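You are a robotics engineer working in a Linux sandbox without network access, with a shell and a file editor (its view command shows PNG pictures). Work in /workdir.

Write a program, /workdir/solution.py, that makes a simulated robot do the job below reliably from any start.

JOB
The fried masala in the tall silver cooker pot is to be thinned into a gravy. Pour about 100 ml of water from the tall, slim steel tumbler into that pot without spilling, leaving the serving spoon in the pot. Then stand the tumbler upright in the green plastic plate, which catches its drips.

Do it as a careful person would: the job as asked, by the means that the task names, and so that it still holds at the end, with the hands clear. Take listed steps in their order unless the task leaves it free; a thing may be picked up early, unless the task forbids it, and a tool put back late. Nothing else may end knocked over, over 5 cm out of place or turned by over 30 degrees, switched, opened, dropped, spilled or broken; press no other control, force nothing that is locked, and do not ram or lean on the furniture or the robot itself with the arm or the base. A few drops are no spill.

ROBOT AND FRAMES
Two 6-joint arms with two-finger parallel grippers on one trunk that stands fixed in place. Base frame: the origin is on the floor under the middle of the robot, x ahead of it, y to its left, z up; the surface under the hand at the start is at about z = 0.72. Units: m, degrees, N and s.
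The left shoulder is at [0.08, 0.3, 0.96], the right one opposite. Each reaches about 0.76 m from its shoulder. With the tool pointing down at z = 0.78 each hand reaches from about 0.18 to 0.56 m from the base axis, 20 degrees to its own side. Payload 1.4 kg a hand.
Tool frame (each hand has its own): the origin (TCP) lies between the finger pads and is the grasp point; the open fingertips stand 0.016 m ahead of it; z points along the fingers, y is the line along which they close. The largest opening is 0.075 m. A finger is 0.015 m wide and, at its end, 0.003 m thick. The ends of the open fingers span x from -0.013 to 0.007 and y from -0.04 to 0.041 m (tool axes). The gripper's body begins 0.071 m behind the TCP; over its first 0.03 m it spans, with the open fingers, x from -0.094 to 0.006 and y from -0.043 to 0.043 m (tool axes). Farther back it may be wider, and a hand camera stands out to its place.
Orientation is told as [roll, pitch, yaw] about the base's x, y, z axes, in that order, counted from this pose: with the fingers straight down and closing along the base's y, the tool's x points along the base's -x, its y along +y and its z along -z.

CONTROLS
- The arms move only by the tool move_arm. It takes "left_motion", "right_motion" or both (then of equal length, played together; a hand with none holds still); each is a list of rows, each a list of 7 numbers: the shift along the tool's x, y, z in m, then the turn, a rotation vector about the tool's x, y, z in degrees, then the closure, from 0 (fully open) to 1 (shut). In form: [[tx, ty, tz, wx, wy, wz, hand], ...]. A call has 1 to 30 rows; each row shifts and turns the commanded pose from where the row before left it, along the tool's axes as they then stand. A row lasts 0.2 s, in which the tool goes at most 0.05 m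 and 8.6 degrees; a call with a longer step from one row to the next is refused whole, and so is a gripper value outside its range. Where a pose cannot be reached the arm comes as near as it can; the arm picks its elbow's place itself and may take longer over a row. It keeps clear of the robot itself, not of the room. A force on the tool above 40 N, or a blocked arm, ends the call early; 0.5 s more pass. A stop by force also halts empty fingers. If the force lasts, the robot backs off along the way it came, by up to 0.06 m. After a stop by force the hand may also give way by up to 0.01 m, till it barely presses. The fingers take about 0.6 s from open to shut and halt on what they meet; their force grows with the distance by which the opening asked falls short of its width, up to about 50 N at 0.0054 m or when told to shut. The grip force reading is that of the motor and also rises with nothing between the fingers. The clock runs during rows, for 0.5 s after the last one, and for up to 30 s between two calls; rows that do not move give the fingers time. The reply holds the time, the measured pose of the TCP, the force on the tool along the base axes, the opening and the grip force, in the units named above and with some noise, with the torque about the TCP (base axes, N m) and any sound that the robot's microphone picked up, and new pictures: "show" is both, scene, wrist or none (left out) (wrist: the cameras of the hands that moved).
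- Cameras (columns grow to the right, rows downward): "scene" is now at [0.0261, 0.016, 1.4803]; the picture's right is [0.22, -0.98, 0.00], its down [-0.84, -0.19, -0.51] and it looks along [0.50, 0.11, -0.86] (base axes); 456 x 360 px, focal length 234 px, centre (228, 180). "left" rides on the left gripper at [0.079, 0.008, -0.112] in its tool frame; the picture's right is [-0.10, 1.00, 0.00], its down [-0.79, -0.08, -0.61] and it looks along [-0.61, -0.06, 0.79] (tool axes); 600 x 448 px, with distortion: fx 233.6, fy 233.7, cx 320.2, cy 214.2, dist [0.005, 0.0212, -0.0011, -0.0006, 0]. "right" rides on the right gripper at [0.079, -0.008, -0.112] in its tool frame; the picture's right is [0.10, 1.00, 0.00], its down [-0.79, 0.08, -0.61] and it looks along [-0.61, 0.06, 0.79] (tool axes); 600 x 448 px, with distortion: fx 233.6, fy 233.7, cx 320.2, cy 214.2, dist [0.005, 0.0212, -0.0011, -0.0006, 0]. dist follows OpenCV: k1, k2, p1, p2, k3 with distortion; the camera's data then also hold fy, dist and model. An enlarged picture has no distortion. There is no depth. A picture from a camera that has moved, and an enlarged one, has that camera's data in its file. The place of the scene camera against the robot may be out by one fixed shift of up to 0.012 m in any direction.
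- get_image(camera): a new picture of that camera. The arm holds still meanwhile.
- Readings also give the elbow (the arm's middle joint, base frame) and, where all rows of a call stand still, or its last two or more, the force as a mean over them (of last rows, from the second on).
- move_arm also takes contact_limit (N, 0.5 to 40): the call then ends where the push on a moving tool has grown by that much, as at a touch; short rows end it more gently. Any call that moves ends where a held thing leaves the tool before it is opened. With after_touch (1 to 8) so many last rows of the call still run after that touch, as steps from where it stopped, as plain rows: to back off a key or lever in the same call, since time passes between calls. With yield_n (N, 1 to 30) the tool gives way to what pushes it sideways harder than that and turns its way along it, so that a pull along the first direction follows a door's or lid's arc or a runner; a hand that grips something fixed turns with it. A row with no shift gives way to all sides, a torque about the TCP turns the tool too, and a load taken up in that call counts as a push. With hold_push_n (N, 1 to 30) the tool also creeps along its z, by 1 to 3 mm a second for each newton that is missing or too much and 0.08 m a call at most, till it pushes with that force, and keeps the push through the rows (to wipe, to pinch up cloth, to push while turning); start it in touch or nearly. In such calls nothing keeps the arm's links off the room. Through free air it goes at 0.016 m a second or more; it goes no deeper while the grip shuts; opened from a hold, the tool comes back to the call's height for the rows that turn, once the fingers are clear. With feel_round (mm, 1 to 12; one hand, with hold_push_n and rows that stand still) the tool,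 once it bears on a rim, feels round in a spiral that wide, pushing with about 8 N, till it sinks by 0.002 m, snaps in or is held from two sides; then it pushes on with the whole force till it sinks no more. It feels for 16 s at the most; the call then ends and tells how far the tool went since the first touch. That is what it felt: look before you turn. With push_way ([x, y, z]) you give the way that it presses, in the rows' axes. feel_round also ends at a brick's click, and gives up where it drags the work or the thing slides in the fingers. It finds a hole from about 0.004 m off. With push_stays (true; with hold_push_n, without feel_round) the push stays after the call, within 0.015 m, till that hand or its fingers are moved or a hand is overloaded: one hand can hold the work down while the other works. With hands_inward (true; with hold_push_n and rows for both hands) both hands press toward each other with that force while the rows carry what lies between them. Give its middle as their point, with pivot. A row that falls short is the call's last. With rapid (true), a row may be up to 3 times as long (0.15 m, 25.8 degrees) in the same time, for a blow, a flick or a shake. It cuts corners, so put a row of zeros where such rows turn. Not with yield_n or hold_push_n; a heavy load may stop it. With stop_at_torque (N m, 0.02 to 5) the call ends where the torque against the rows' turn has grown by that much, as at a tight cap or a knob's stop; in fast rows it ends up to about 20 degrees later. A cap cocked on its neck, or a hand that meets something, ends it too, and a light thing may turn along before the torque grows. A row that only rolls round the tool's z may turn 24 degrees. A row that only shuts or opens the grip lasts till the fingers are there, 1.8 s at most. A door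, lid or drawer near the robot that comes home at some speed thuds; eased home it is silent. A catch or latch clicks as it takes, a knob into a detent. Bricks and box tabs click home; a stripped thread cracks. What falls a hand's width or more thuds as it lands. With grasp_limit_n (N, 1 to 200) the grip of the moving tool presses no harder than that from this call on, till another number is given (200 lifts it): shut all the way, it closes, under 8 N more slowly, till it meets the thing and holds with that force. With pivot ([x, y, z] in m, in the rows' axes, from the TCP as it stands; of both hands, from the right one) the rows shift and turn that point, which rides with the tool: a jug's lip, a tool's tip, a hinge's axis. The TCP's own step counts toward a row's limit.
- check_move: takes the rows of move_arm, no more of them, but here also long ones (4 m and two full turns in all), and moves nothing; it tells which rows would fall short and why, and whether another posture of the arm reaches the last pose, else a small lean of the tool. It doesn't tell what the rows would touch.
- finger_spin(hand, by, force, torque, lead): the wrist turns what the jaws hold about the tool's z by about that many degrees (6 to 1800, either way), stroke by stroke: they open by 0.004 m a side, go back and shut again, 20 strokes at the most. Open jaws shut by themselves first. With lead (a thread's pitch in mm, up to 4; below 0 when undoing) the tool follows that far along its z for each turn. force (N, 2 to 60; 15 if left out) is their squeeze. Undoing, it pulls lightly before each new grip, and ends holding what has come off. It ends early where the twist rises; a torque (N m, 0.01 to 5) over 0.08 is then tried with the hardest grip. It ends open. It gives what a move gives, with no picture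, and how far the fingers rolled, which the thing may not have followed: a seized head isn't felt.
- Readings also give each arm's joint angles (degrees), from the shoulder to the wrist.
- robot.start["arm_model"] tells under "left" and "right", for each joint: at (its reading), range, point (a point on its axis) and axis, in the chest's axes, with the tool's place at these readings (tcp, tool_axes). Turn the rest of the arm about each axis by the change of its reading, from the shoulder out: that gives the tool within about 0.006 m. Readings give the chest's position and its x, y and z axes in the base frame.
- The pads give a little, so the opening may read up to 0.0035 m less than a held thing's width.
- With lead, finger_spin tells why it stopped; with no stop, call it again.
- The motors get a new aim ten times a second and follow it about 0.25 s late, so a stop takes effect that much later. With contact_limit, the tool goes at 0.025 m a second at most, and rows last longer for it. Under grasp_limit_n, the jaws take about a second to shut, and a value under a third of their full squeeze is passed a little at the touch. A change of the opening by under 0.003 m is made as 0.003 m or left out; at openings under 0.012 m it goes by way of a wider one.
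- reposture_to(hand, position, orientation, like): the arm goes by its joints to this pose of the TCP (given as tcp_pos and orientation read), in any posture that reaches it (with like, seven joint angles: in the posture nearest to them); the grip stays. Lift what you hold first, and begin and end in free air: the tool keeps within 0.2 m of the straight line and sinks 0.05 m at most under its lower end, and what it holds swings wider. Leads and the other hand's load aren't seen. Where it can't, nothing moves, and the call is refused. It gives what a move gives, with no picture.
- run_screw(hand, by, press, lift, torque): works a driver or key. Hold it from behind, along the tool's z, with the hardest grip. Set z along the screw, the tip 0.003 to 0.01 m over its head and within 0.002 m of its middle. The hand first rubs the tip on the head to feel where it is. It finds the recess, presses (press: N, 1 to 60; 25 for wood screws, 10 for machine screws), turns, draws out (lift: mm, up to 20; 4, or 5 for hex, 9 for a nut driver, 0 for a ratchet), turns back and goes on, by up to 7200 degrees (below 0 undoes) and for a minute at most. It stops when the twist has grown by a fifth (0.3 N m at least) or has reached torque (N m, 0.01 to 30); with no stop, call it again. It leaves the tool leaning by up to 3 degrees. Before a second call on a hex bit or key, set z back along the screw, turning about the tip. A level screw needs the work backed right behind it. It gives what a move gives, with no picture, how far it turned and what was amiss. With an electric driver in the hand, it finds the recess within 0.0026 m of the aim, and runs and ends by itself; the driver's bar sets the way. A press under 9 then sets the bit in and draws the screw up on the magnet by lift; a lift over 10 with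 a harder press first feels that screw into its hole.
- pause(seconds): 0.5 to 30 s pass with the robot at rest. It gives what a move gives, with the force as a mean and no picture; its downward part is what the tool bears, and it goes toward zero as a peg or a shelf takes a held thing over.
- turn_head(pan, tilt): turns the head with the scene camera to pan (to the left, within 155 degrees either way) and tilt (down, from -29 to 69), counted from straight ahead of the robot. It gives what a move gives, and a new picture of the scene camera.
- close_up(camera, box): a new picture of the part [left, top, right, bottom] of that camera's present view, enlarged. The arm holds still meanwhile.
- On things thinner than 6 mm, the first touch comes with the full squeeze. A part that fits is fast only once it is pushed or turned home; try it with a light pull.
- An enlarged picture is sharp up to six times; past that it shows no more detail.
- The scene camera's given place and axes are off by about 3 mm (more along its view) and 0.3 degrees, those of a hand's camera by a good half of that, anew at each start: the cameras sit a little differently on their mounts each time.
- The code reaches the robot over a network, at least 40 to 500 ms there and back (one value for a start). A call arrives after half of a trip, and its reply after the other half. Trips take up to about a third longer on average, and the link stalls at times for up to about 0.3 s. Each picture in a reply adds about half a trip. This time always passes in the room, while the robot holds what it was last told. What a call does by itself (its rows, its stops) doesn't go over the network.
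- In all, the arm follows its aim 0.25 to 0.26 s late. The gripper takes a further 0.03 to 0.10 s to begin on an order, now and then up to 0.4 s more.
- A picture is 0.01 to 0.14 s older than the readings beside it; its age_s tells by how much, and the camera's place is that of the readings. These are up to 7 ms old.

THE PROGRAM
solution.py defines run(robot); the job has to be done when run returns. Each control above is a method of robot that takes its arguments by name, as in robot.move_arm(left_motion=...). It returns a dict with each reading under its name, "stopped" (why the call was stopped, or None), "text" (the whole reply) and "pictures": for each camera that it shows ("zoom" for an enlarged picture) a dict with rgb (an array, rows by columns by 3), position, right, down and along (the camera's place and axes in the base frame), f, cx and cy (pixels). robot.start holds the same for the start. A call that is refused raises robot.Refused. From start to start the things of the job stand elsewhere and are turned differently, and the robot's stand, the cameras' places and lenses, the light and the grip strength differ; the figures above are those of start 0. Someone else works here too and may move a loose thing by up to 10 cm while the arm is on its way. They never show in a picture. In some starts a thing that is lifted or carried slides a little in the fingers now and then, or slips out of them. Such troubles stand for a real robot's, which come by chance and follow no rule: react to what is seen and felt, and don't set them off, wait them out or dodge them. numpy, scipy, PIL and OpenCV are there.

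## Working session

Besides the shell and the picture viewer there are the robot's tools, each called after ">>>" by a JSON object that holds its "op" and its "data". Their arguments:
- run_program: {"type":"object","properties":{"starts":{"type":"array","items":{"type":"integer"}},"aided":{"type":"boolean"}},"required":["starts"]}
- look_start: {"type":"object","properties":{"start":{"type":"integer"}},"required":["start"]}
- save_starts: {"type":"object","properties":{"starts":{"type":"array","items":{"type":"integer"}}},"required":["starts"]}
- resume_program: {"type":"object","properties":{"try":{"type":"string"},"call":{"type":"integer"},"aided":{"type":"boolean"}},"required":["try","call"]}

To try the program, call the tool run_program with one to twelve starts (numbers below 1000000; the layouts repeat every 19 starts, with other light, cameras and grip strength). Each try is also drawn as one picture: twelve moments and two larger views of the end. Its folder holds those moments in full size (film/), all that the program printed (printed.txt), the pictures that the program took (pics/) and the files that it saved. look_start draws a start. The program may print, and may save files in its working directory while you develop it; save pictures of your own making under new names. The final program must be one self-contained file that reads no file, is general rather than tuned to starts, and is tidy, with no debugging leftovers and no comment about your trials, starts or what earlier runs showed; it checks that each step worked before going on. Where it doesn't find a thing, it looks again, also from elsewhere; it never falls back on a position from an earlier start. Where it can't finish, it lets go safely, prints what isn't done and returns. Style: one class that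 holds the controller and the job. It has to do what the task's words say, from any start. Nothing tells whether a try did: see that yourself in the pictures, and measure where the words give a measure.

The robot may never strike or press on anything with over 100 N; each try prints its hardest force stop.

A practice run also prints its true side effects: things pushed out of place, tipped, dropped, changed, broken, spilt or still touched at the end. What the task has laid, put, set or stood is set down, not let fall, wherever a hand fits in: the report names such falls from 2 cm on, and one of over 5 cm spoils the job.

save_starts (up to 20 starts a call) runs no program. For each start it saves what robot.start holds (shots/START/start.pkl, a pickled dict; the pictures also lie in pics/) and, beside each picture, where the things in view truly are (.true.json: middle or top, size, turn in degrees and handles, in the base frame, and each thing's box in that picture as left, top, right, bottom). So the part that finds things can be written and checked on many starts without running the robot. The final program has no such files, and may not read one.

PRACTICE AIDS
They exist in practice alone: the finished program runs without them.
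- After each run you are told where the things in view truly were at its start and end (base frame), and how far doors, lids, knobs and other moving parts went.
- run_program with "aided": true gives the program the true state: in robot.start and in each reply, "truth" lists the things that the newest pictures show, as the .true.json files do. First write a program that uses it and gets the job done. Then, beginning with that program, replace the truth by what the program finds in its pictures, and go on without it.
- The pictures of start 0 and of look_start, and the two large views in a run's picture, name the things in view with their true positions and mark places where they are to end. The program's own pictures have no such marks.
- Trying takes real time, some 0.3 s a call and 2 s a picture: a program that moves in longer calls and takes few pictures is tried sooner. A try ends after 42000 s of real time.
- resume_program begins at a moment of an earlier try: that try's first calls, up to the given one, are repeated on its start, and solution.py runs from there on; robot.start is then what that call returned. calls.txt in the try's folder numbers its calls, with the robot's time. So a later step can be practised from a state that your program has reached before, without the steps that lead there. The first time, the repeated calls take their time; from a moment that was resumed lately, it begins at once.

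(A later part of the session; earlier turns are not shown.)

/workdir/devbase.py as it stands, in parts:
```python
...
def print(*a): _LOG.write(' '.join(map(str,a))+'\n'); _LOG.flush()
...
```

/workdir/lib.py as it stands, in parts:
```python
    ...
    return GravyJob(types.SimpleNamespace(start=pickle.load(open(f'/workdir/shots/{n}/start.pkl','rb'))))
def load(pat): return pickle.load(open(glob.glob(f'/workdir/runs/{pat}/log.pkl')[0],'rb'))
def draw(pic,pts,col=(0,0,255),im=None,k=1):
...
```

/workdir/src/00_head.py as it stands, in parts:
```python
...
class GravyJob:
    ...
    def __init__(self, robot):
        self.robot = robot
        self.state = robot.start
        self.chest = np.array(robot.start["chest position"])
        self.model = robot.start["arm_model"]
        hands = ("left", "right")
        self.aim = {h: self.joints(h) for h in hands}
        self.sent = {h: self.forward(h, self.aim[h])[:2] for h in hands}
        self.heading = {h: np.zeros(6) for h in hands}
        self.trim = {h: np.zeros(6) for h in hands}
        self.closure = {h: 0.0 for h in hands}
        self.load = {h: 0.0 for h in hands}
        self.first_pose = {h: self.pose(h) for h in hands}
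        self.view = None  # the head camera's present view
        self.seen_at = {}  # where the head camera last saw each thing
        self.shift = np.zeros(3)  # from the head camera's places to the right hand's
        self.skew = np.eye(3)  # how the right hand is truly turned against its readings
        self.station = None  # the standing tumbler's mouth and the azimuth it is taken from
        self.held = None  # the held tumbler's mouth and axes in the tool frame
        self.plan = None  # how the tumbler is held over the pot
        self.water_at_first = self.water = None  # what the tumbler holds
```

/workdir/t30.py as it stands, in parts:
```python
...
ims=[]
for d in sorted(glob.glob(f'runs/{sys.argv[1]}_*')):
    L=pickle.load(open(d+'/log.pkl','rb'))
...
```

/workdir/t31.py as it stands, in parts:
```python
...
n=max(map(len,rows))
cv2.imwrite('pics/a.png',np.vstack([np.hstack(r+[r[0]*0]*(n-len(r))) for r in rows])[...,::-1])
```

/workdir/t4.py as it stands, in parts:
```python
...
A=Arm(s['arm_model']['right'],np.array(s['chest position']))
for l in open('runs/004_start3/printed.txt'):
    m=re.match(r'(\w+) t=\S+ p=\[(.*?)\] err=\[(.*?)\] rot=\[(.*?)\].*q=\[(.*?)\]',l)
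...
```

>>> {"op": "run_program", "data": {"starts": [46,47,48,49,50,51,52,53,54,55,56,57]}}

```text
start 46: the program ran to its end; ended at 105 s after 65 calls; force stops 0; side effects: none; picture: runs/023_start46/film.png
truly, at the start (base frame, m): steel tumbler middle [0.53, -0.03, 0.784], turned 132.0 degrees; pressure cooker pot middle [0.58, 0.2, 0.788], turned 90.0 degrees; green plastic plate middle [0.532, -0.263, 0.729], turned 154.0 degrees; steel serving spoon middle [0.597, 0.232, 0.812], turned 61.0 degrees; aluminium cover plate middle [0.808, -0.315, 0.801], turned -90.0 degrees; matchbox middle [0.772, 0.428, 0.727], turned -42.0 degrees; black iron pot middle [0.808, -0.315, 0.764], turned -90.0 degrees; eggshell half middle [0.729, 0.059, 0.732], turned -150.0 degrees; eggshell half middle [0.776, 0.139, 0.732], turned 110.0 degrees; soya chunk middle [0.769, -0.132, 0.728], turned -171.0 degrees; eggshell half middle [0.763, 0.093, 0.732], turned 160.0 degrees; soya chunk middle [0.789, -0.154, 0.728], turned 108.0 degrees; open soya chunk packet middle [0.785, -0.146, 0.734]
truly, at the end (base frame, m): steel tumbler middle [0.535, -0.265, 0.788], turned 113.0 degrees; pressure cooker pot middle [0.58, 0.2, 0.788], turned 90.0 degrees; green plastic plate middle [0.532, -0.263, 0.729], turned 154.0 degrees; aluminium cover plate middle [0.808, -0.315, 0.801], turned -90.0 degrees; steel mixing bowl middle [0.78, -0.62, 0.751], turned -90.0 degrees
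truly, parts that move: black gas knob turns from 0 (shut) to 160 (open) degrees: 0 at the start, 0 to 0 on the way, 0 at the end; power key slides from 0 (shut) to 2 (open) mm: -0 at the start, -0 to -0 on the way, -0 at the end; plus key slides from 0 (shut) to 2 (open) mm: -0 at the start, -0 to -0 on the way, -0 at the end
Poured 97 ml into the pot.
The tumbler stands in the plate.

start 47: the program ran to its end; ended at 132 s after 69 calls; force stops 0; side effects: none; picture: runs/023_start47/film.png
truly, at the start (base frame, m): steel tumbler middle [0.417, 0.053, 0.784], turned -103.0 degrees; pressure cooker pot middle [0.53, 0.25, 0.788], turned 90.0 degrees; green plastic plate middle [0.537, -0.173, 0.729], turned 15.0 degrees; steel serving spoon middle [0.547, 0.282, 0.812], turned 61.0 degrees; eggshell half middle [0.679, 0.109, 0.732], turned -150.0 degrees; aluminium cover plate middle [0.758, -0.265, 0.801], turned -90.0 degrees; eggshell half middle [0.726, 0.189, 0.732], turned 110.0 degrees; eggshell half middle [0.713, 0.143, 0.732], turned 160.0 degrees; black iron pot middle [0.758, -0.265, 0.764], turned -90.0 degrees; eggshell half middle [0.773, 0.209, 0.732], turned -40.0 degrees; eggshell half middle [0.766, 0.166, 0.732], turned 10.0 degrees; blue jar lid middle [0.748, 0.061, 0.838], turned -90.0 degrees; soya chunk middle [0.739, -0.104, 0.728], turned 108.0 degrees; open soya chunk packet middle [0.735, -0.096, 0.734]; eggshell half middle [0.798, 0.281, 0.732], turned -90.0 degrees; turmeric jar middle [0.748, 0.061, 0.781], turned -90.0 degrees
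truly, at the end (base frame, m): steel tumbler middle [0.552, -0.169, 0.788], turned -128.0 degrees; pressure cooker pot middle [0.53, 0.25, 0.788], turned 90.0 degrees; green plastic plate middle [0.537, -0.173, 0.729], turned 15.0 degrees; steel mixing bowl middle [0.73, -0.57, 0.751], turned -90.0 degrees; steel serving spoon middle [0.546, 0.28, 0.812], turned 64.0 degrees; aluminium cover plate middle [0.758, -0.265, 0.801], turned -90.0 degrees; black iron pot middle [0.758, -0.265, 0.764], turned -90.0 degrees; steel teaspoon middle [0.728, -0.694, 0.722], turned -165.0 degrees
truly, parts that move: power key slides from 0 (shut) to 2 (open) mm: -0 at the start, -0 to -0 on the way, -0 at the end; black gas knob turns from 0 (shut) to 160 (open) degrees: 0 at the start, 0 to 0 on the way, 0 at the end; plus key slides from 0 (shut) to 2 (open) mm: -0 at the start, -0 to -0 on the way, -0 at the end; minus key slides from 0 (shut) to 2 (open) mm: -0 at the start, -0 to -0 on the way, -0 at the end
Poured 92 ml into the pot.
The tumbler stands in the plate.

start 48: the program ran to its end; ended at 117 s after 68 calls; force stops 0; side effects: none; picture: runs/023_start48/film.png
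truly, at the start (base frame, m): steel tumbler middle [0.587, 0.052, 0.784], turned 142.0 degrees; pressure cooker pot middle [0.58, 0.25, 0.788], turned 90.0 degrees; green plastic plate middle [0.514, -0.22, 0.729], turned 77.0 degrees; steel serving spoon middle [0.597, 0.282, 0.812], turned 61.0 degrees; eggshell half middle [0.729, 0.109, 0.732], turned -150.0 degrees; aluminium cover plate middle [0.808, -0.265, 0.801], turned -90.0 degrees; eggshell half middle [0.776, 0.189, 0.732], turned 110.0 degrees; eggshell half middle [0.763, 0.143, 0.732], turned 160.0 degrees; black iron pot middle [0.808, -0.265, 0.764], turned -90.0 degrees
truly, at the end (base frame, m): steel tumbler middle [0.516, -0.213, 0.788], turned 120.0 degrees; pressure cooker pot middle [0.58, 0.25, 0.788], turned 90.0 degrees; green plastic plate middle [0.514, -0.22, 0.729], turned 77.0 degrees; steel mixing bowl middle [0.78, -0.57, 0.751], turned -90.0 degrees; steel serving spoon middle [0.594, 0.283, 0.813], turned 60.0 degrees
truly, parts that move: power key slides from 0 (shut) to 2 (open) mm: -0 at the start, -0 to -0 on the way, -0 at the end; plus key slides from 0 (shut) to 2 (open) mm: -0 at the start, -0 to -0 on the way, -0 at the end; black gas knob turns from 0 (shut) to 160 (open) degrees: 0 at the start, 0 to 0 on the way, 0 at the end; minus key slides from 0 (shut) to 2 (open) mm: -0 at the start, -0 to -0 on the way, -0 at the end
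Poured 93 ml into the pot.
The tumbler stands in the plate.

start 49: the program ran to its end; ended at 98 s after 66 calls; force stops 0; side effects: none; picture: runs/023_start49/film.png
truly, at the start (base frame, m): steel tumbler middle [0.56, 0.036, 0.784], turned 56.0 degrees; pressure cooker pot middle [0.63, 0.25, 0.788], turned 90.0 degrees; green plastic plate middle [0.583, -0.18, 0.729], turned -162.0 degrees; steel serving spoon middle [0.647, 0.282, 0.812], turned 61.0 degrees
truly, at the end (base frame, m): steel tumbler middle [0.587, -0.18, 0.788], turned 48.0 degrees; pressure cooker pot middle [0.63, 0.25, 0.788], turned 90.0 degrees; green plastic plate middle [0.583, -0.18, 0.729], turned -162.0 degrees
truly, parts that move: power key slides from 0 (shut) to 2 (open) mm: -0 at the start, -0 to -0 on the way, -0 at the end; black gas knob turns from 0 (shut) to 160 (open) degrees: 0 at the start, 0 to 0 on the way, 0 at the end; minus key slides from 0 (shut) to 2 (open) mm: -0 at the start, -0 to -0 on the way, -0 at the end
Poured 97 ml into the pot.
The tumbler stands in the plate.

start 50: the program ran to its end; ended at 102 s after 65 calls; force stops 0; side effects: none; picture: runs/023_start50/film.png
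truly, at the start (base frame, m): steel tumbler middle [0.51, 0.035, 0.784], turned 86.0 degrees; pressure cooker pot middle [0.58, 0.2, 0.788], turned 90.0 degrees; green plastic plate middle [0.496, -0.228, 0.729], turned -122.0 degrees; steel serving spoon middle [0.597, 0.232, 0.812], turned 61.0 degrees; aluminium cover plate middle [0.808, -0.315, 0.801], turned -90.0 degrees; matchbox middle [0.772, 0.428, 0.727], turned -42.0 degrees; black iron pot middle [0.808, -0.315, 0.764], turned -90.0 degrees; soya chunk middle [0.769, -0.132, 0.728], turned -171.0 degrees; eggshell half middle [0.729, 0.059, 0.732], turned -150.0 degrees; eggshell half middle [0.776, 0.139, 0.732], turned 110.0 degrees; soya chunk middle [0.789, -0.154, 0.728], turned 108.0 degrees; open soya chunk packet middle [0.785, -0.146, 0.734]; eggshell half middle [0.763, 0.093, 0.732], turned 160.0 degrees
truly, at the end (base frame, m): steel tumbler middle [0.499, -0.219, 0.788], turned 48.0 degrees; pressure cooker pot middle [0.58, 0.2, 0.788], turned 90.0 degrees; green plastic plate middle [0.496, -0.228, 0.729], turned -122.0 degrees; aluminium cover plate middle [0.808, -0.315, 0.801], turned -90.0 degrees; steel mixing bowl middle [0.78, -0.62, 0.751], turned -90.0 degrees
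truly, parts that move: power key slides from 0 (shut) to 2 (open) mm: -0 at the start, -0 to -0 on the way, -0 at the end; black gas knob turns from 0 (shut) to 160 (open) degrees: 0 at the start, 0 to 0 on the way, 0 at the end; plus key slides from 0 (shut) to 2 (open) mm: -0 at the start, -0 to -0 on the way, -0 at the end; minus key slides from 0 (shut) to 2 (open) mm: -0 at the start, -0 to -0 on the way, -0 at the end
Poured 95 ml into the pot.
The tumbler stands in the plate.

start 51: the program ran to its end; ended at 125 s after 69 calls; force stops 0; side effects: none; picture: runs/023_start51/film.png
truly, at the start (base frame, m): steel tumbler middle [0.424, -0.067, 0.784], turned -8.0 degrees; pressure cooker pot middle [0.53, 0.2, 0.788], turned 90.0 degrees; green plastic plate middle [0.473, -0.251, 0.729], turned 154.0 degrees; steel serving spoon middle [0.547, 0.232, 0.812], turned 61.0 degrees; aluminium cover plate middle [0.758, -0.315, 0.801], turned -90.0 degrees; matchbox middle [0.722, 0.428, 0.727], turned -42.0 degrees; black iron pot middle [0.758, -0.315, 0.764], turned -90.0 degrees; soya chunk middle [0.719, -0.132, 0.728], turned -171.0 degrees; eggshell half middle [0.726, 0.139, 0.732], turned 110.0 degrees; soya chunk middle [0.739, -0.154, 0.728], turned 108.0 degrees; open soya chunk packet middle [0.735, -0.146, 0.734]; eggshell half middle [0.679, 0.059, 0.732], turned -150.0 degrees; eggshell half middle [0.713, 0.093, 0.732], turned 160.0 degrees; soya chunk middle [0.739, -0.133, 0.727], turned 52.0 degrees; soya chunk middle [0.757, -0.152, 0.729], turned 11.0 degrees; eggshell half middle [0.773, 0.159, 0.732], turned -40.0 degrees
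truly, at the end (base frame, m): steel tumbler middle [0.476, -0.245, 0.788], turned -31.0 degrees; pressure cooker pot middle [0.53, 0.2, 0.788], turned 90.0 degrees; green plastic plate middle [0.473, -0.251, 0.729], turned 154.0 degrees; aluminium cover plate middle [0.758, -0.315, 0.801], turned -90.0 degrees; steel mixing bowl middle [0.73, -0.62, 0.751], turned -90.0 degrees; black iron pot middle [0.758, -0.315, 0.764], turned -90.0 degrees; steel serving spoon middle [0.55, 0.228, 0.814], turned 64.0 degrees
truly, parts that move: black gas knob turns from 0 (shut) to 160 (open) degrees: 0 at the start, 0 to 0 on the way, 0 at the end; power key slides from 0 (shut) to 2 (open) mm: -0 at the start, -0 to -0 on the way, -0 at the end; plus key slides from 0 (shut) to 2 (open) mm: -0 at the start, -0 to -0 on the way, -0 at the end; minus key slides from 0 (shut) to 2 (open) mm: -0 at the start, -0 to -0 on the way, -0 at the end
Poured 100 ml into the pot.
The tumbler stands in the plate.

start 52: the program ran to its end; ended at 153 s after 79 calls; force stops 0; side effects: none; picture: runs/023_start52/film.png
truly, at the start (base frame, m): steel tumbler middle [0.564, -0.002, 0.784], turned -164.0 degrees; pressure cooker pot middle [0.63, 0.2, 0.788], turned 90.0 degrees; green plastic plate middle [0.548, -0.149, 0.729], turned -11.0 degrees; steel serving spoon middle [0.647, 0.232, 0.812], turned 61.0 degrees
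truly, at the end (base frame, m): steel tumbler middle [0.552, -0.146, 0.788], turned -163.0 degrees; pressure cooker pot middle [0.63, 0.2, 0.788], turned 90.0 degrees; green plastic plate middle [0.548, -0.149, 0.729], turned -11.0 degrees
truly, parts that move: power key slides from 0 (shut) to 2 (open) mm: -0 at the start, -0 to -0 on the way, -0 at the end; black gas knob turns from 0 (shut) to 160 (open) degrees: 0 at the start, 0 to 0 on the way, 0 at the end; plus key slides from 0 (shut) to 2 (open) mm: -0 at the start, -0 to -0 on the way, -0 at the end; minus key slides from 0 (shut) to 2 (open) mm: -0 at the start, -0 to -0 on the way, -0 at the end
Poured 100 ml into the pot.
The tumbler stands in the plate.

start 53: the program ran to its end; ended at 133 s after 68 calls; force stops 0; side effects: none; picture: runs/023_start53/film.png
truly, at the start (base frame, m): steel tumbler middle [0.496, 0.045, 0.784], turned -155.0 degrees; pressure cooker pot middle [0.58, 0.25, 0.788], turned 90.0 degrees; green plastic plate middle [0.568, -0.235, 0.729], turned -11.0 degrees; steel serving spoon middle [0.597, 0.282, 0.812], turned 61.0 degrees; eggshell half middle [0.729, 0.109, 0.732], turned -150.0 degrees; aluminium cover plate middle [0.808, -0.265, 0.801], turned -90.0 degrees; eggshell half middle [0.776, 0.189, 0.732], turned 110.0 degrees; black iron pot middle [0.808, -0.265, 0.764], turned -90.0 degrees; eggshell half middle [0.763, 0.143, 0.732], turned 160.0 degrees; spent match middle [0.725, 0.06, 0.721], turned -35.0 degrees
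truly, at the end (base frame, m): steel tumbler middle [0.575, -0.242, 0.788], turned 174.0 degrees; pressure cooker pot middle [0.58, 0.25, 0.788], turned 90.0 degrees; green plastic plate middle [0.568, -0.235, 0.729], turned -11.0 degrees; steel serving spoon middle [0.596, 0.281, 0.813], turned 62.0 degrees; steel mixing bowl middle [0.78, -0.57, 0.751], turned -90.0 degrees
truly, parts that move: power key slides from 0 (shut) to 2 (open) mm: -0 at the start, -0 to -0 on the way, -0 at the end; black gas knob turns from 0 (shut) to 160 (open) degrees: 0 at the start, 0 to 0 on the way, 0 at the end; plus key slides from 0 (shut) to 2 (open) mm: -0 at the start, -0 to -0 on the way, -0 at the end; minus key slides from 0 (shut) to 2 (open) mm: -0 at the start, -0 to -0 on the way, -0 at the end
Poured 102 ml into the pot.
The tumbler stands in the plate.

start 54: the program ran to its end; ended at 122 s after 70 calls; force stops 0; side effects: none; picture: runs/023_start54/film.png
truly, at the start (base frame, m): steel tumbler middle [0.573, -0.004, 0.784], turned -100.0 degrees; pressure cooker pot middle [0.58, 0.25, 0.788], turned 90.0 degrees; green plastic plate middle [0.553, -0.247, 0.729], turned -162.0 degrees; steel serving spoon middle [0.597, 0.282, 0.812], turned 61.0 degrees; eggshell half middle [0.729, 0.109, 0.732], turned -150.0 degrees; aluminium cover plate middle [0.808, -0.265, 0.801], turned -90.0 degrees; eggshell half middle [0.776, 0.189, 0.732], turned 110.0 degrees; eggshell half middle [0.763, 0.143, 0.732], turned 160.0 degrees; black iron pot middle [0.808, -0.265, 0.764], turned -90.0 degrees; spent match middle [0.725, 0.06, 0.721], turned -35.0 degrees
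truly, at the end (base frame, m): steel tumbler middle [0.553, -0.237, 0.788], turned -123.0 degrees; pressure cooker pot middle [0.58, 0.25, 0.788], turned 90.0 degrees; green plastic plate middle [0.553, -0.247, 0.729], turned -162.0 degrees; steel mixing bowl middle [0.78, -0.57, 0.751], turned -90.0 degrees; steel serving spoon middle [0.594, 0.282, 0.812], turned 61.0 degrees; aluminium cover plate middle [0.808, -0.265, 0.801], turned -90.0 degrees
truly, parts that move: black gas knob turns from 0 (shut) to 160 (open) degrees: 0 at the start, 0 to 0 on the way, 0 at the end; plus key slides from 0 (shut) to 2 (open) mm: -0 at the start, -0 to -0 on the way, -0 at the end; power key slides from 0 (shut) to 2 (open) mm: -0 at the start, -0 to -0 on the way, -0 at the end; minus key slides from 0 (shut) to 2 (open) mm: -0 at the start, -0 to -0 on the way, -0 at the end
Poured 94 ml into the pot.
The tumbler stands in the plate.

start 55: the program ran to its end; ended at 130 s after 76 calls; force stops 0; side effects: none; picture: runs/023_start55/film.png
truly, at the start (base frame, m): steel tumbler middle [0.554, 0.017, 0.784], turned -152.0 degrees; pressure cooker pot middle [0.58, 0.2, 0.788], turned 90.0 degrees; green plastic plate middle [0.569, -0.342, 0.729], turned 17.0 degrees; steel serving spoon middle [0.597, 0.232, 0.812], turned 61.0 degrees; aluminium cover plate middle [0.808, -0.315, 0.801], turned -90.0 degrees; matchbox middle [0.772, 0.428, 0.727], turned -42.0 degrees; black iron pot middle [0.808, -0.315, 0.764], turned -90.0 degrees; soya chunk middle [0.769, -0.132, 0.728], turned -171.0 degrees; eggshell half middle [0.729, 0.059, 0.732], turned -150.0 degrees; eggshell half middle [0.776, 0.139, 0.732], turned 110.0 degrees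; soya chunk middle [0.789, -0.154, 0.728], turned 108.0 degrees; open soya chunk packet middle [0.785, -0.146, 0.734]
truly, at the end (base frame, m): steel tumbler middle [0.573, -0.333, 0.788], turned 173.0 degrees; pressure cooker pot middle [0.58, 0.2, 0.788], turned 90.0 degrees; green plastic plate middle [0.569, -0.342, 0.729], turned 17.0 degrees; aluminium cover plate middle [0.808, -0.315, 0.801], turned -90.0 degrees; steel mixing bowl middle [0.78, -0.62, 0.751], turned -90.0 degrees; black iron pot middle [0.808, -0.315, 0.764], turned -90.0 degrees
truly, parts that move: power key slides from 0 (shut) to 2 (open) mm: -0 at the start, -0 to -0 on the way, -0 at the end; black gas knob turns from 0 (shut) to 160 (open) degrees: 0 at the start, 0 to 0 on the way, 0 at the end; plus key slides from 0 (shut) to 2 (open) mm: -0 at the start, -0 to -0 on the way, -0 at the end; minus key slides from 0 (shut) to 2 (open) mm: -0 at the start, -0 to -0 on the way, -0 at the end
Poured 107 ml into the pot.
The tumbler stands in the plate.

start 56: the program ran to its end; ended at 111 s after 68 calls; force stops 0; side effects: none; picture: runs/023_start56/film.png
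truly, at the start (base frame, m): steel tumbler middle [0.644, -0.075, 0.784], turned -160.0 degrees; pressure cooker pot middle [0.58, 0.25, 0.788], turned 90.0 degrees; green plastic plate middle [0.527, -0.258, 0.729], turned 8.0 degrees; steel serving spoon middle [0.597, 0.282, 0.812], turned 61.0 degrees; eggshell half middle [0.729, 0.109, 0.732], turned -150.0 degrees; aluminium cover plate middle [0.808, -0.265, 0.801], turned -90.0 degrees; eggshell half middle [0.776, 0.189, 0.732], turned 110.0 degrees; eggshell half middle [0.763, 0.143, 0.732], turned 160.0 degrees; black iron pot middle [0.808, -0.265, 0.764], turned -90.0 degrees
truly, at the end (base frame, m): steel tumbler middle [0.532, -0.255, 0.788], turned -175.0 degrees; pressure cooker pot middle [0.58, 0.25, 0.788], turned 90.0 degrees; green plastic plate middle [0.527, -0.258, 0.729], turned 8.0 degrees; steel mixing bowl middle [0.78, -0.57, 0.751], turned -90.0 degrees
truly, parts that move: power key slides from 0 (shut) to 2 (open) mm: -0 at the start, -0 to -0 on the way, -0 at the end; black gas knob turns from 0 (shut) to 160 (open) degrees: 0 at the start, 0 to 0 on the way, 0 at the end; plus key slides from 0 (shut) to 2 (open) mm: -0 at the start, -0 to -0 on the way, -0 at the end
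Poured 107 ml into the pot.
The tumbler stands in the plate.

start 57: the program ran to its end; ended at 108 s after 66 calls; force stops 0; side effects: none; picture: runs/023_start57/film.png
truly, at the start (base frame, m): steel tumbler middle [0.542, 0.008, 0.784], turned 51.0 degrees; pressure cooker pot middle [0.58, 0.25, 0.788], turned 90.0 degrees; green plastic plate middle [0.539, -0.197, 0.729], turned -37.0 degrees; steel serving spoon middle [0.597, 0.282, 0.812], turned 61.0 degrees; eggshell half middle [0.729, 0.109, 0.732], turned -150.0 degrees; aluminium cover plate middle [0.808, -0.265, 0.801], turned -90.0 degrees; eggshell half middle [0.776, 0.189, 0.732], turned 110.0 degrees; eggshell half middle [0.763, 0.143, 0.732], turned 160.0 degrees; black iron pot middle [0.808, -0.265, 0.764], turned -90.0 degrees; spent match middle [0.725, 0.06, 0.721], turned -35.0 degrees
truly, at the end (base frame, m): steel tumbler middle [0.544, -0.193, 0.788], turned 35.0 degrees; pressure cooker pot middle [0.58, 0.25, 0.788], turned 90.0 degrees; green plastic plate middle [0.539, -0.197, 0.729], turned -37.0 degrees; steel mixing bowl middle [0.78, -0.57, 0.751], turned -90.0 degrees; steel serving spoon middle [0.594, 0.283, 0.813], turned 61.0 degrees
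truly, parts that move: power key slides from 0 (shut) to 2 (open) mm: -0 at the start, -0 to -0 on the way, -0 at the end; black gas knob turns from 0 (shut) to 160 (open) degrees: 0 at the start, 0 to 0 on the way, 0 at the end; plus key slides from 0 (shut) to 2 (open) mm: -0 at the start, -0 to -0 on the way, -0 at the end; minus key slides from 0 (shut) to 2 (open) mm: -0 at the start, -0 to -0 on the way, -0 at the end
Poured 98 ml into the pot.
The tumbler stands in the plate.
```

```bash
cd /workdir; ls runs/023_start47/pics | tr '\n' ' '; ls runs/023_start47/film; cat > t33.py <<'E'
import sys,glob,json,numpy as np,cv2
rows=[]
for d in sorted(glob.glob(f'runs/{sys.argv[1]}_*')):
    Z=[]
    for f in sorted(glob.glob(d+'/pics/*.png')):
        im=cv2.imread(f)
        if 'zoom' in f and im.shape[1]==600:
            j=json.load(open(f[:-4]+'.json')); 
            if j['position'][2]>1.05 and j['position'][1]>0.1: Z.append(im)
    end=cv2.imread(sorted(glob.glob(d+'/film/*.png'))[-1])
    a,b=[cv2.resize(z[:,76:524],(220,220)) for z in (Z[1],Z[-1])]
    e=cv2.imread(d+'/film.png')[740:880,220:440]; e=cv2.resize(e,(345,220),interpolation=cv2.INTER_CUBIC)
    t=np.hstack([a,b,e]); cv2.putText(t,d[9:]+' '+open(d+'/printed.txt').read()[7:13],(4,16),0,0.55,(0,255,255),2); rows.append(t)
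cv2.imwrite('pics/a.png',np.vstack([np.hstack(rows[i:i+2]) for i in range(0,len(rows),2)]))
E
python3 t33.py 023
```

```text
000_left.json 000_left.png 000_right.json 000_right.png 000_scene.json 000_scene.png 003_scene.json 003_scene.png 004_scene.json 004_scene.png 005_zoom.json 005_zoom.png 006_zoom.json 006_zoom.png 007_scene.json 007_scene.png 008_zoom.json 008_zoom.png 009_zoom.json 009_zoom.png 010_scene.json 010_scene.png 011_zoom.json 011_zoom.png 012_zoom.json 012_zoom.png 015_zoom.json 015_zoom.png 016_zoom.json 016_zoom.png 017_zoom.json 017_zoom.png 020_zoom.json 020_zoom.png 021_zoom.json 021_zoom.png 024_zoom.json 024_zoom.png 026_zoom.json 026_zoom.png 028_zoom.json 028_zoom.png 029_zoom.json 029_zoom.png 031_zoom.json 031_zoom.png 035_zoom.json 035_zoom.png 038_zoom.json 038_zoom.png 043_zoom.json 043_zoom.png 049_zoom.json 049_zoom.png 050_zoom.json 050_zoom.png 053_zoom.json 053_zoom.png 054_zoom.json 054_zoom.png 056_zoom.json 056_zoom.png 057_zoom.json 057_zoom.png 059_zoom.json 059_zoom.png 067_zoom.json 067_zoom.png 069_zoom.json 069_zoom.png 070_zoom.json 070_zoom.png 073_zoom.json 073_zoom.png 074_zoom.json 074_zoom.png 082_zoom.json 082_zoom.png 083_zoom.json 083_zoom.png 084_zoom.json 084_zoom.png 085_zoom.json 085_zoom.png 00_0s.png
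01_7s.png
02_13s.png
03_26s.png
04_36s.png
05_47s.png
06_54s.png
07_71s.png
08_84s.png
09_102s.png
10_121s.png
11_132s.png
```

View /workdir/pics/a.png

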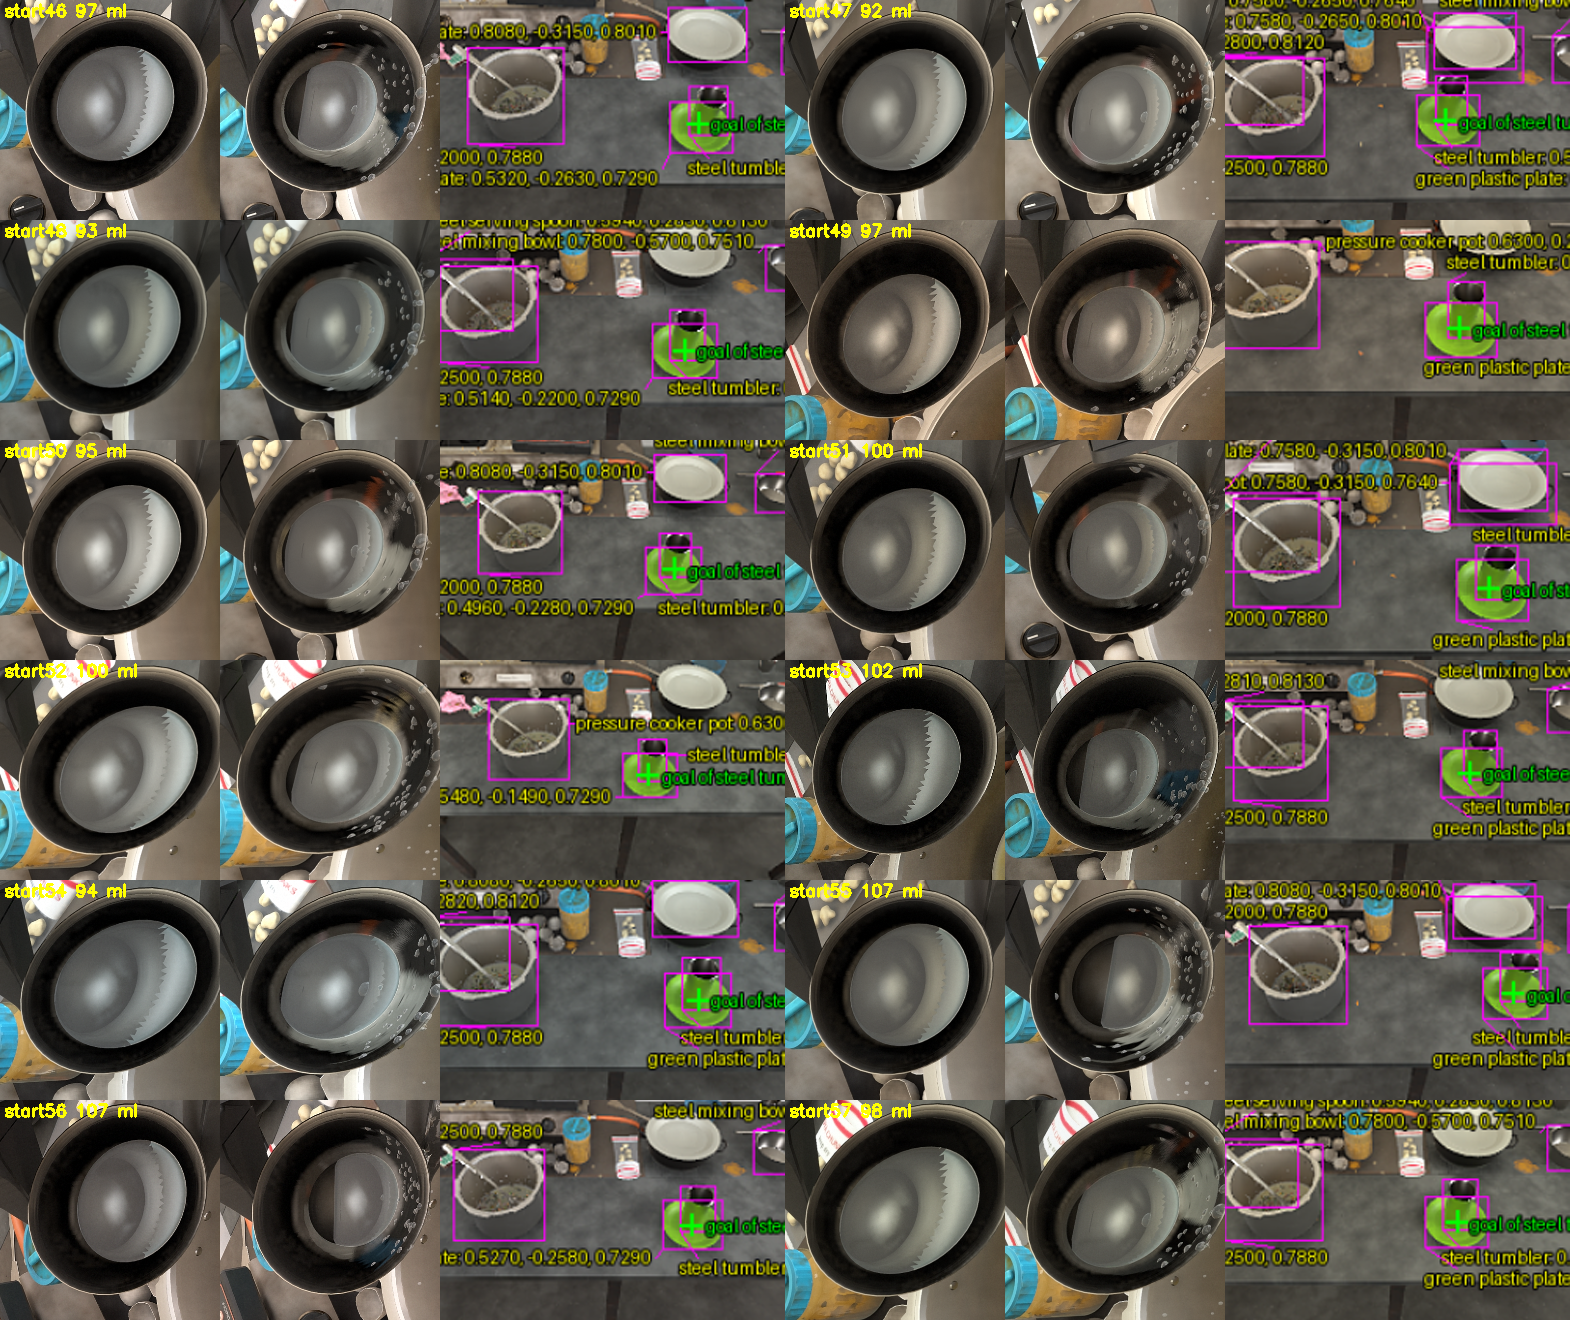

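```bash
cd /workdir; cat > t34.py <<'E'
import sys,glob,numpy as np,cv2
from scipy import ndimage
T=[]
for pat in sys.argv[1:]:
  for d in sorted(glob.glob(f'runs/{pat}')):
    F=sorted(glob.glob(d+'/film/*.png')); a,b=cv2.imread(F[1]),cv2.imread(F[-1])
    t=np.hstack([cv2.resize(x[120:260,110:330],None,fx=1.75,fy=1.75,interpolation=cv2.INTER_CUBIC) for x in (a,b)])
    cv2.putText(t,d[5:],(4,16),0,0.55,(0,255,255),2); T.append(t)
if len(T)%2: T.append(T[0]*0)
print(a.shape)
cv2.imwrite('pics/a.png',np.vstack([np.hstack(T[i:i+2]) for i in range(0,len(T),2)]))
E
python3 t34.py '023_*'; ls -d runs/00* runs/01[0-3]* | tr '\n' ' '
```

```text
(400, 640, 3)
runs/002_start0 runs/003_start0 runs/004_start3 runs/005_start0 runs/005_start1 runs/005_start2 runs/005_start3 runs/005_start4 runs/005_start5 runs/005_start6 runs/005_start7 runs/005_start8 runs/005_start9 runs/006_start10 runs/006_start11 runs/006_start12 runs/006_start13 runs/006_start14 runs/006_start15 runs/006_start16 runs/006_start17 runs/006_start18 runs/007_start0 runs/007_start3 runs/008_start1 runs/008_start2 runs/008_start4 runs/009_start0 runs/009_start1 runs/009_start2 runs/010_start0 runs/010_start5 runs/011_start0 runs/012_start0 runs/013_start0 
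```

View /workdir/pics/a.png

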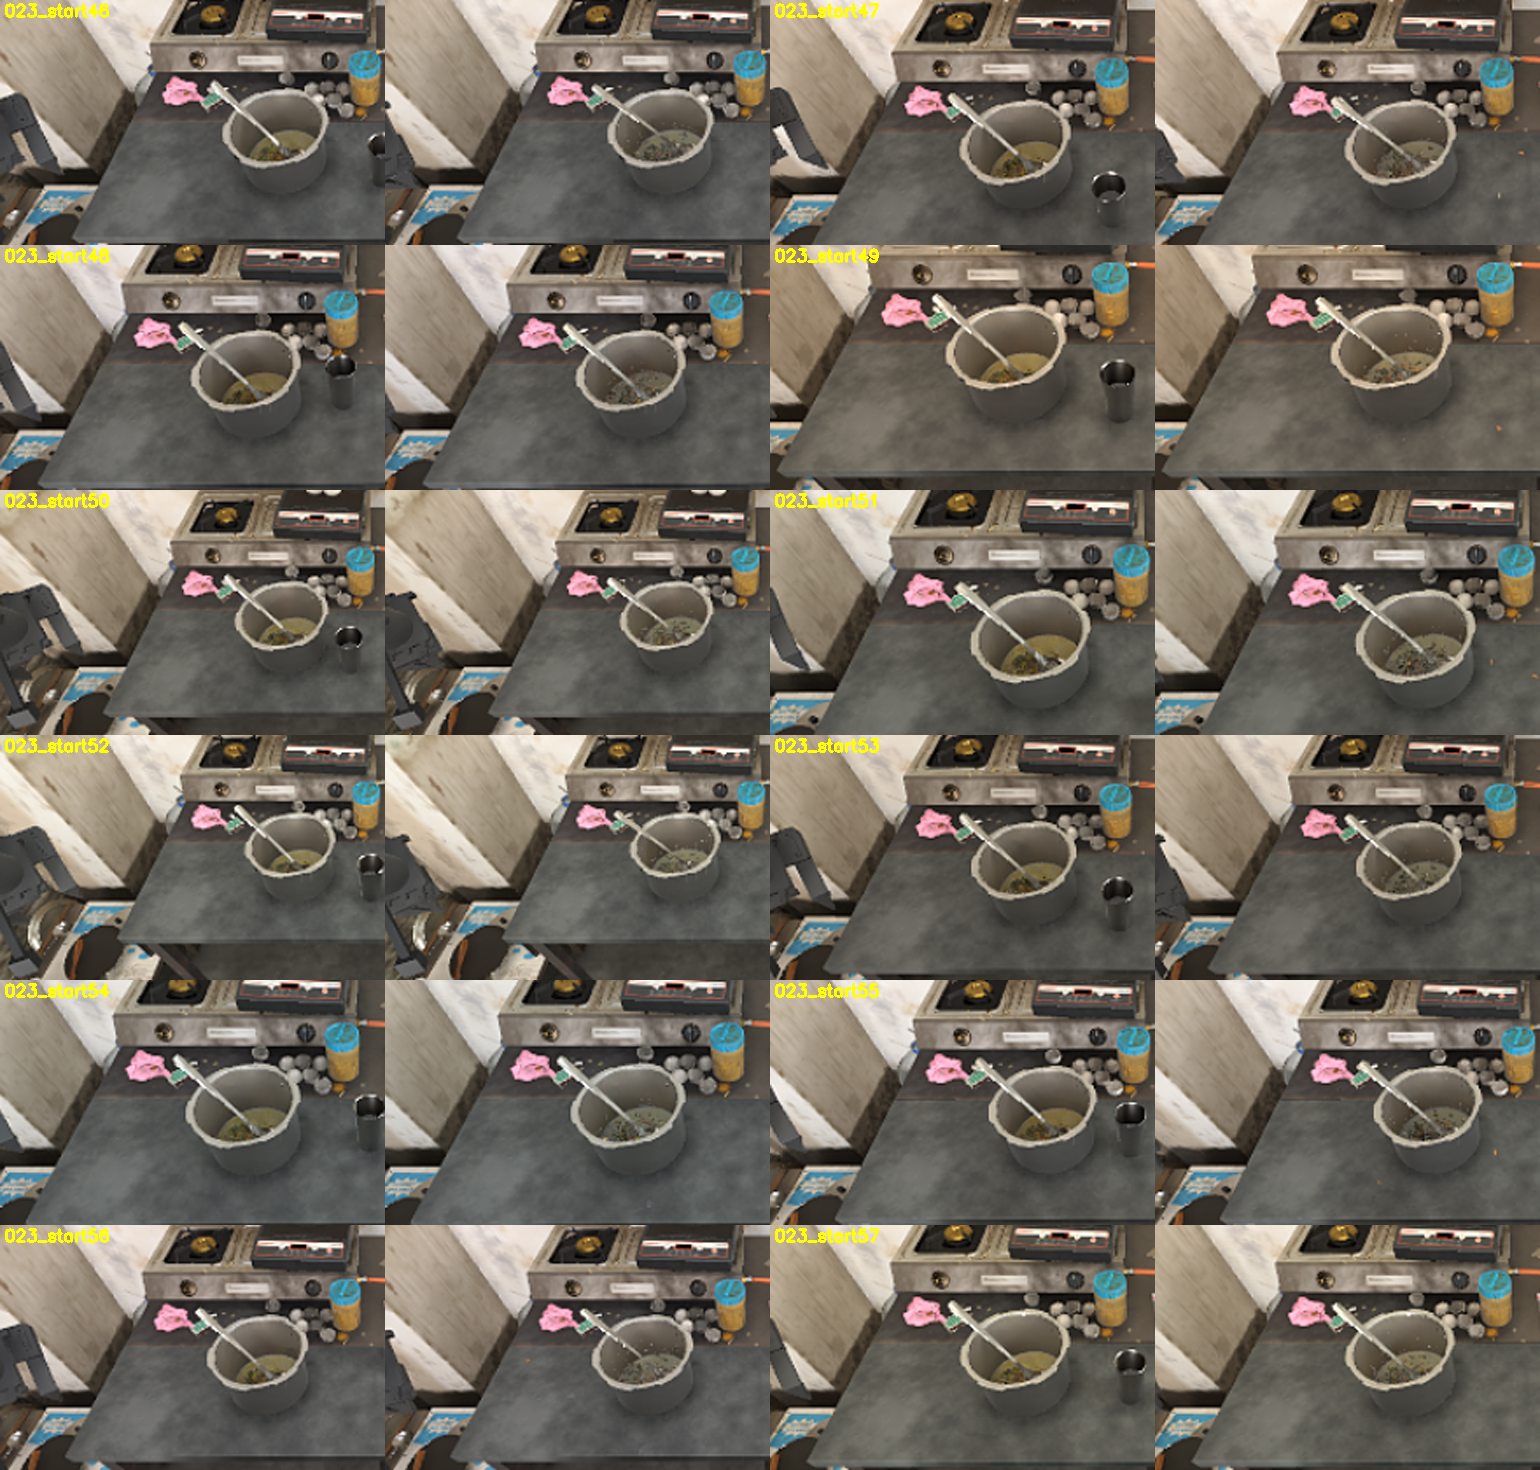

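```bash
cd /workdir; for d in runs/00[2-9]_* runs/01[0-6]_*; do echo -n "$d:$(grep -ciE 'tip goal|poured' $d/printed.txt $d/dev.txt 2>/dev/null | cut -d: -f2 | tr '\n' ',') "; done; echo; sed -i 's/x\[120:260,110:330\],None,fx=1.75,fy=1.75/x[130:270,170:440],None,fx=1.45,fy=1.45/' t34.py; python3 t34.py '00[3489]_*' '007_*' '010_*'; grep -n "offset" src_v1/*.py | head
```

```text
runs/002_start0:0, runs/003_start0:0, runs/004_start3:0, runs/005_start0:0, runs/005_start1:0, runs/005_start2:0, runs/005_start3:0, runs/005_start4:0, runs/005_start5:0, runs/005_start6:0, runs/005_start7:0, runs/005_start8:0, runs/005_start9:0, runs/006_start10:0,0, runs/006_start11:0,0, runs/006_start12:0,0, runs/006_start13:0,0, runs/006_start14:0,0, runs/006_start15:0,0, runs/006_start16:0,0, runs/006_start17:0,0, runs/006_start18:0,0, runs/007_start0:0,0, runs/007_start3:0,0, runs/008_start1:0,0, runs/008_start2:0,0, runs/008_start4:0,0, runs/009_start0:1,2, runs/009_start1:1,2, runs/009_start2:1,2, runs/010_start0:1,2, runs/010_start5:1,2, runs/011_start0:0,0, runs/012_start0:1,0, runs/013_start0:0, runs/014_start0:0, runs/015_start10:1,0, runs/015_start11:0,0, runs/015_start12:1,0, runs/015_start13:0,0, runs/015_start14:0,0, runs/015_start15:0,0, runs/015_start16:0,0, runs/015_start17:1,0, runs/015_start6:1,0, runs/015_start7:1,0, runs/015_start8:1,0, runs/015_start9:1,0, runs/016_start13:0, 
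(400, 640, 3)
src_v1/10_motion.py:165:            offset = self.forward(hand, self.aim[hand])[2] @ np.radians(miss)
src_v1/10_motion.py:166:            if np.linalg.norm(offset * [1, 1, 1, 0.2, 0.2, 0.2]) < tolerance:
src_v1/20_vision.py:6:        offset = np.asarray(points) - picture["position"]
src_v1/20_vision.py:7:        depth = np.maximum(offset @ picture["along"], 1e-4)
src_v1/20_vision.py:8:        x, y = offset @ picture["right"] / depth, offset @ picture["down"] / depth
src_v1/30_plan.py:54:        lip = np.r_[self.pot + plan["offset"], 0.0] - back * self.level(self.bearing(self.pot))
src_v1/30_plan.py:72:                            "offset": -near * out - 0.012 * across}
```

View /workdir/pics/a.png

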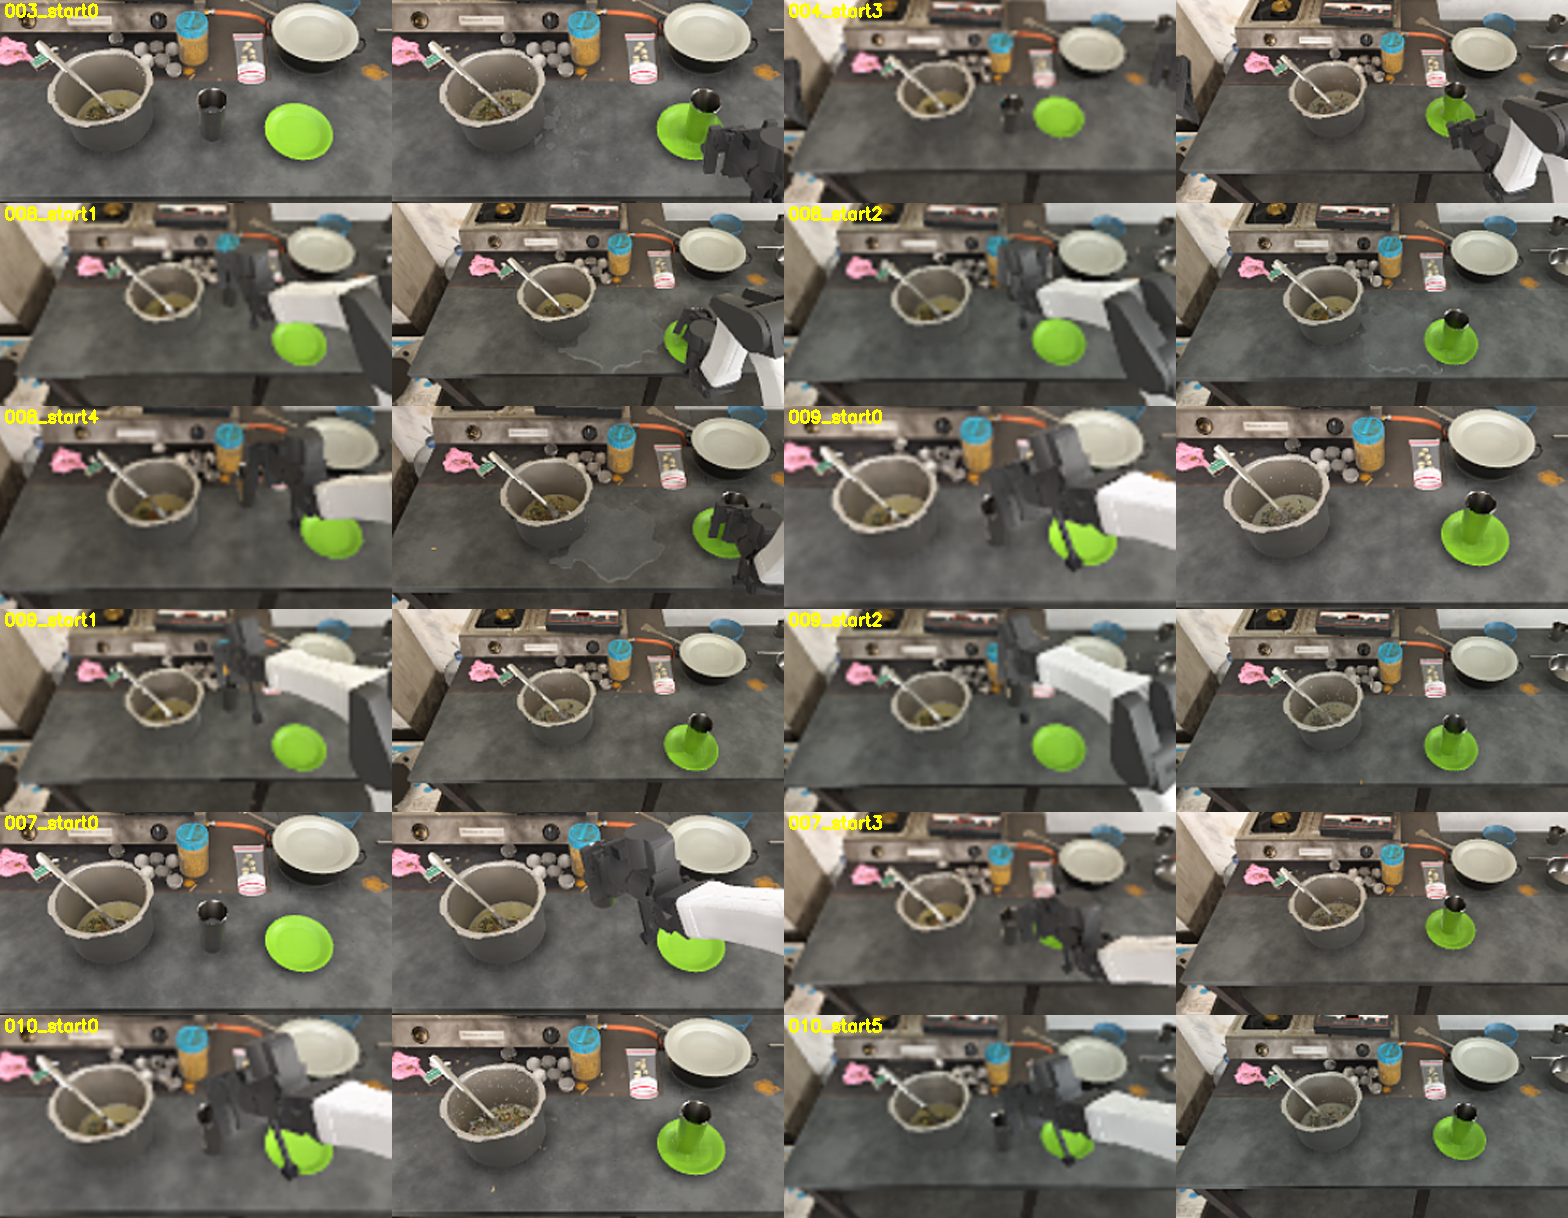

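```bash
cd /workdir; for d in runs/023_*; do echo $d pauses $(grep -c pause $d/calls.txt) left-zooms $(grep -c "close_up.*left" $d/calls.txt) $(head -1 $d/printed.txt); done; tail -45 runs/023_start55/calls.txt | cut -c1-130; grep -h -E "^water|^tip" runs/019_*/dev.txt
```

```text
runs/023_start46 pauses 1 left-zooms 0 Poured 97 ml into the pot.
runs/023_start47 pauses 1 left-zooms 0 Poured 92 ml into the pot.
runs/023_start48 pauses 1 left-zooms 0 Poured 93 ml into the pot.
runs/023_start49 pauses 1 left-zooms 0 Poured 97 ml into the pot.
runs/023_start50 pauses 1 left-zooms 0 Poured 95 ml into the pot.
runs/023_start51 pauses 1 left-zooms 0 Poured 100 ml into the pot.
runs/023_start52 pauses 2 left-zooms 0 Poured 100 ml into the pot.
runs/023_start53 pauses 1 left-zooms 0 Poured 102 ml into the pot.
runs/023_start54 pauses 1 left-zooms 0 Poured 94 ml into the pot.
runs/023_start55 pauses 2 left-zooms 0 Poured 107 ml into the pot.
runs/023_start56 pauses 1 left-zooms 0 Poured 107 ml into the pot.
runs/023_start57 pauses 1 left-zooms 0 Poured 98 ml into the pot.
32 43.7 s move_arm
33 46.5 s move_arm
34 52.4 s move_arm
35 52.6 s close_up
36 52.9 s close_up
37 58.4 s move_arm
38 58.6 s close_up
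39 59.5 s close_up
40 62.0 s move_arm
41 62.2 s close_up
42 63.2 s close_up
43 64.6 s close_up
44 67.5 s move_arm
45 73.5 s move_arm
46 76.7 s pause
47 79.8 s move_arm
48 80.0 s close_up
49 82.4 s move_arm
50 82.6 s close_up
51 83.5 s close_up
52 86.1 s move_arm
53 86.3 s close_up
54 87.3 s close_up
55 88.6 s close_up
56 92.8 s move_arm
57 95.7 s move_arm
58 99.0 s pause
59 102.1 s move_arm
60 102.3 s close_up
61 104.7 s move_arm
62 104.9 s close_up
63 105.8 s close_up
64 113.8 s move_arm
65 115.2 s move_arm
66 115.4 s close_up
67 117.1 s close_up
68 119.9 s move_arm
69 121.4 s move_arm
70 123.1 s move_arm
71 126.9 s move_arm
72 128.8 s move_arm
73 129.0 s close_up
74 129.3 s close_up
75 129.7 s close_up
76 130.0 s close_up
water 127.5 score 0.82 eps [ 1.  -0.6] D 0.224 true tilt 44
water 126.9 score 0.81 eps [ 1.  -0.6] D 0.186 true tilt 44
tip goal 82.23 reached 82.76
water 124.5 score 0.42 eps [ 2.2 -1.5] D 0.222 true tilt 44
water 35.6 score 0.48 eps [ 1.  -0.9] D 0.183 true tilt 44
tip goal 83.92 reached 83.96
water 27.2 score 0.42 eps [ 0.9 -1.1] D 0.221 true tilt 43
water 128.8 score 0.87 eps [-3.4  1.8] D 0.187 true tilt 44
water 128.0 score 0.88 eps [-3.3  1.6] D 0.147 true tilt 44
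tip goal 82.01 reached 82.03
water 28.2 score 0.54 eps [-3.6  1.4] D 0.182 true tilt 47
water 134.6 score 0.79 eps [-0.5 -2.8] D 0.219 true tilt 44
water 134.5 score 0.81 eps [-0.6 -2.7] D 0.18 true tilt 44
tip goal 80.89 reached 80.99
water 41.7 score 0.42 eps [-0.6 -4.8] D 0.217 true tilt 45
water 136.5 score 0.81 eps [0.2 1.1] D 0.209 true tilt 44
water 136.1 score 0.81 eps [0.2 1. ] D 0.169 true tilt 44
tip goal 80.58 reached 80.47
water 40.3 score 0.49 eps [-0.1  0.3] D 0.21 true tilt 45
```

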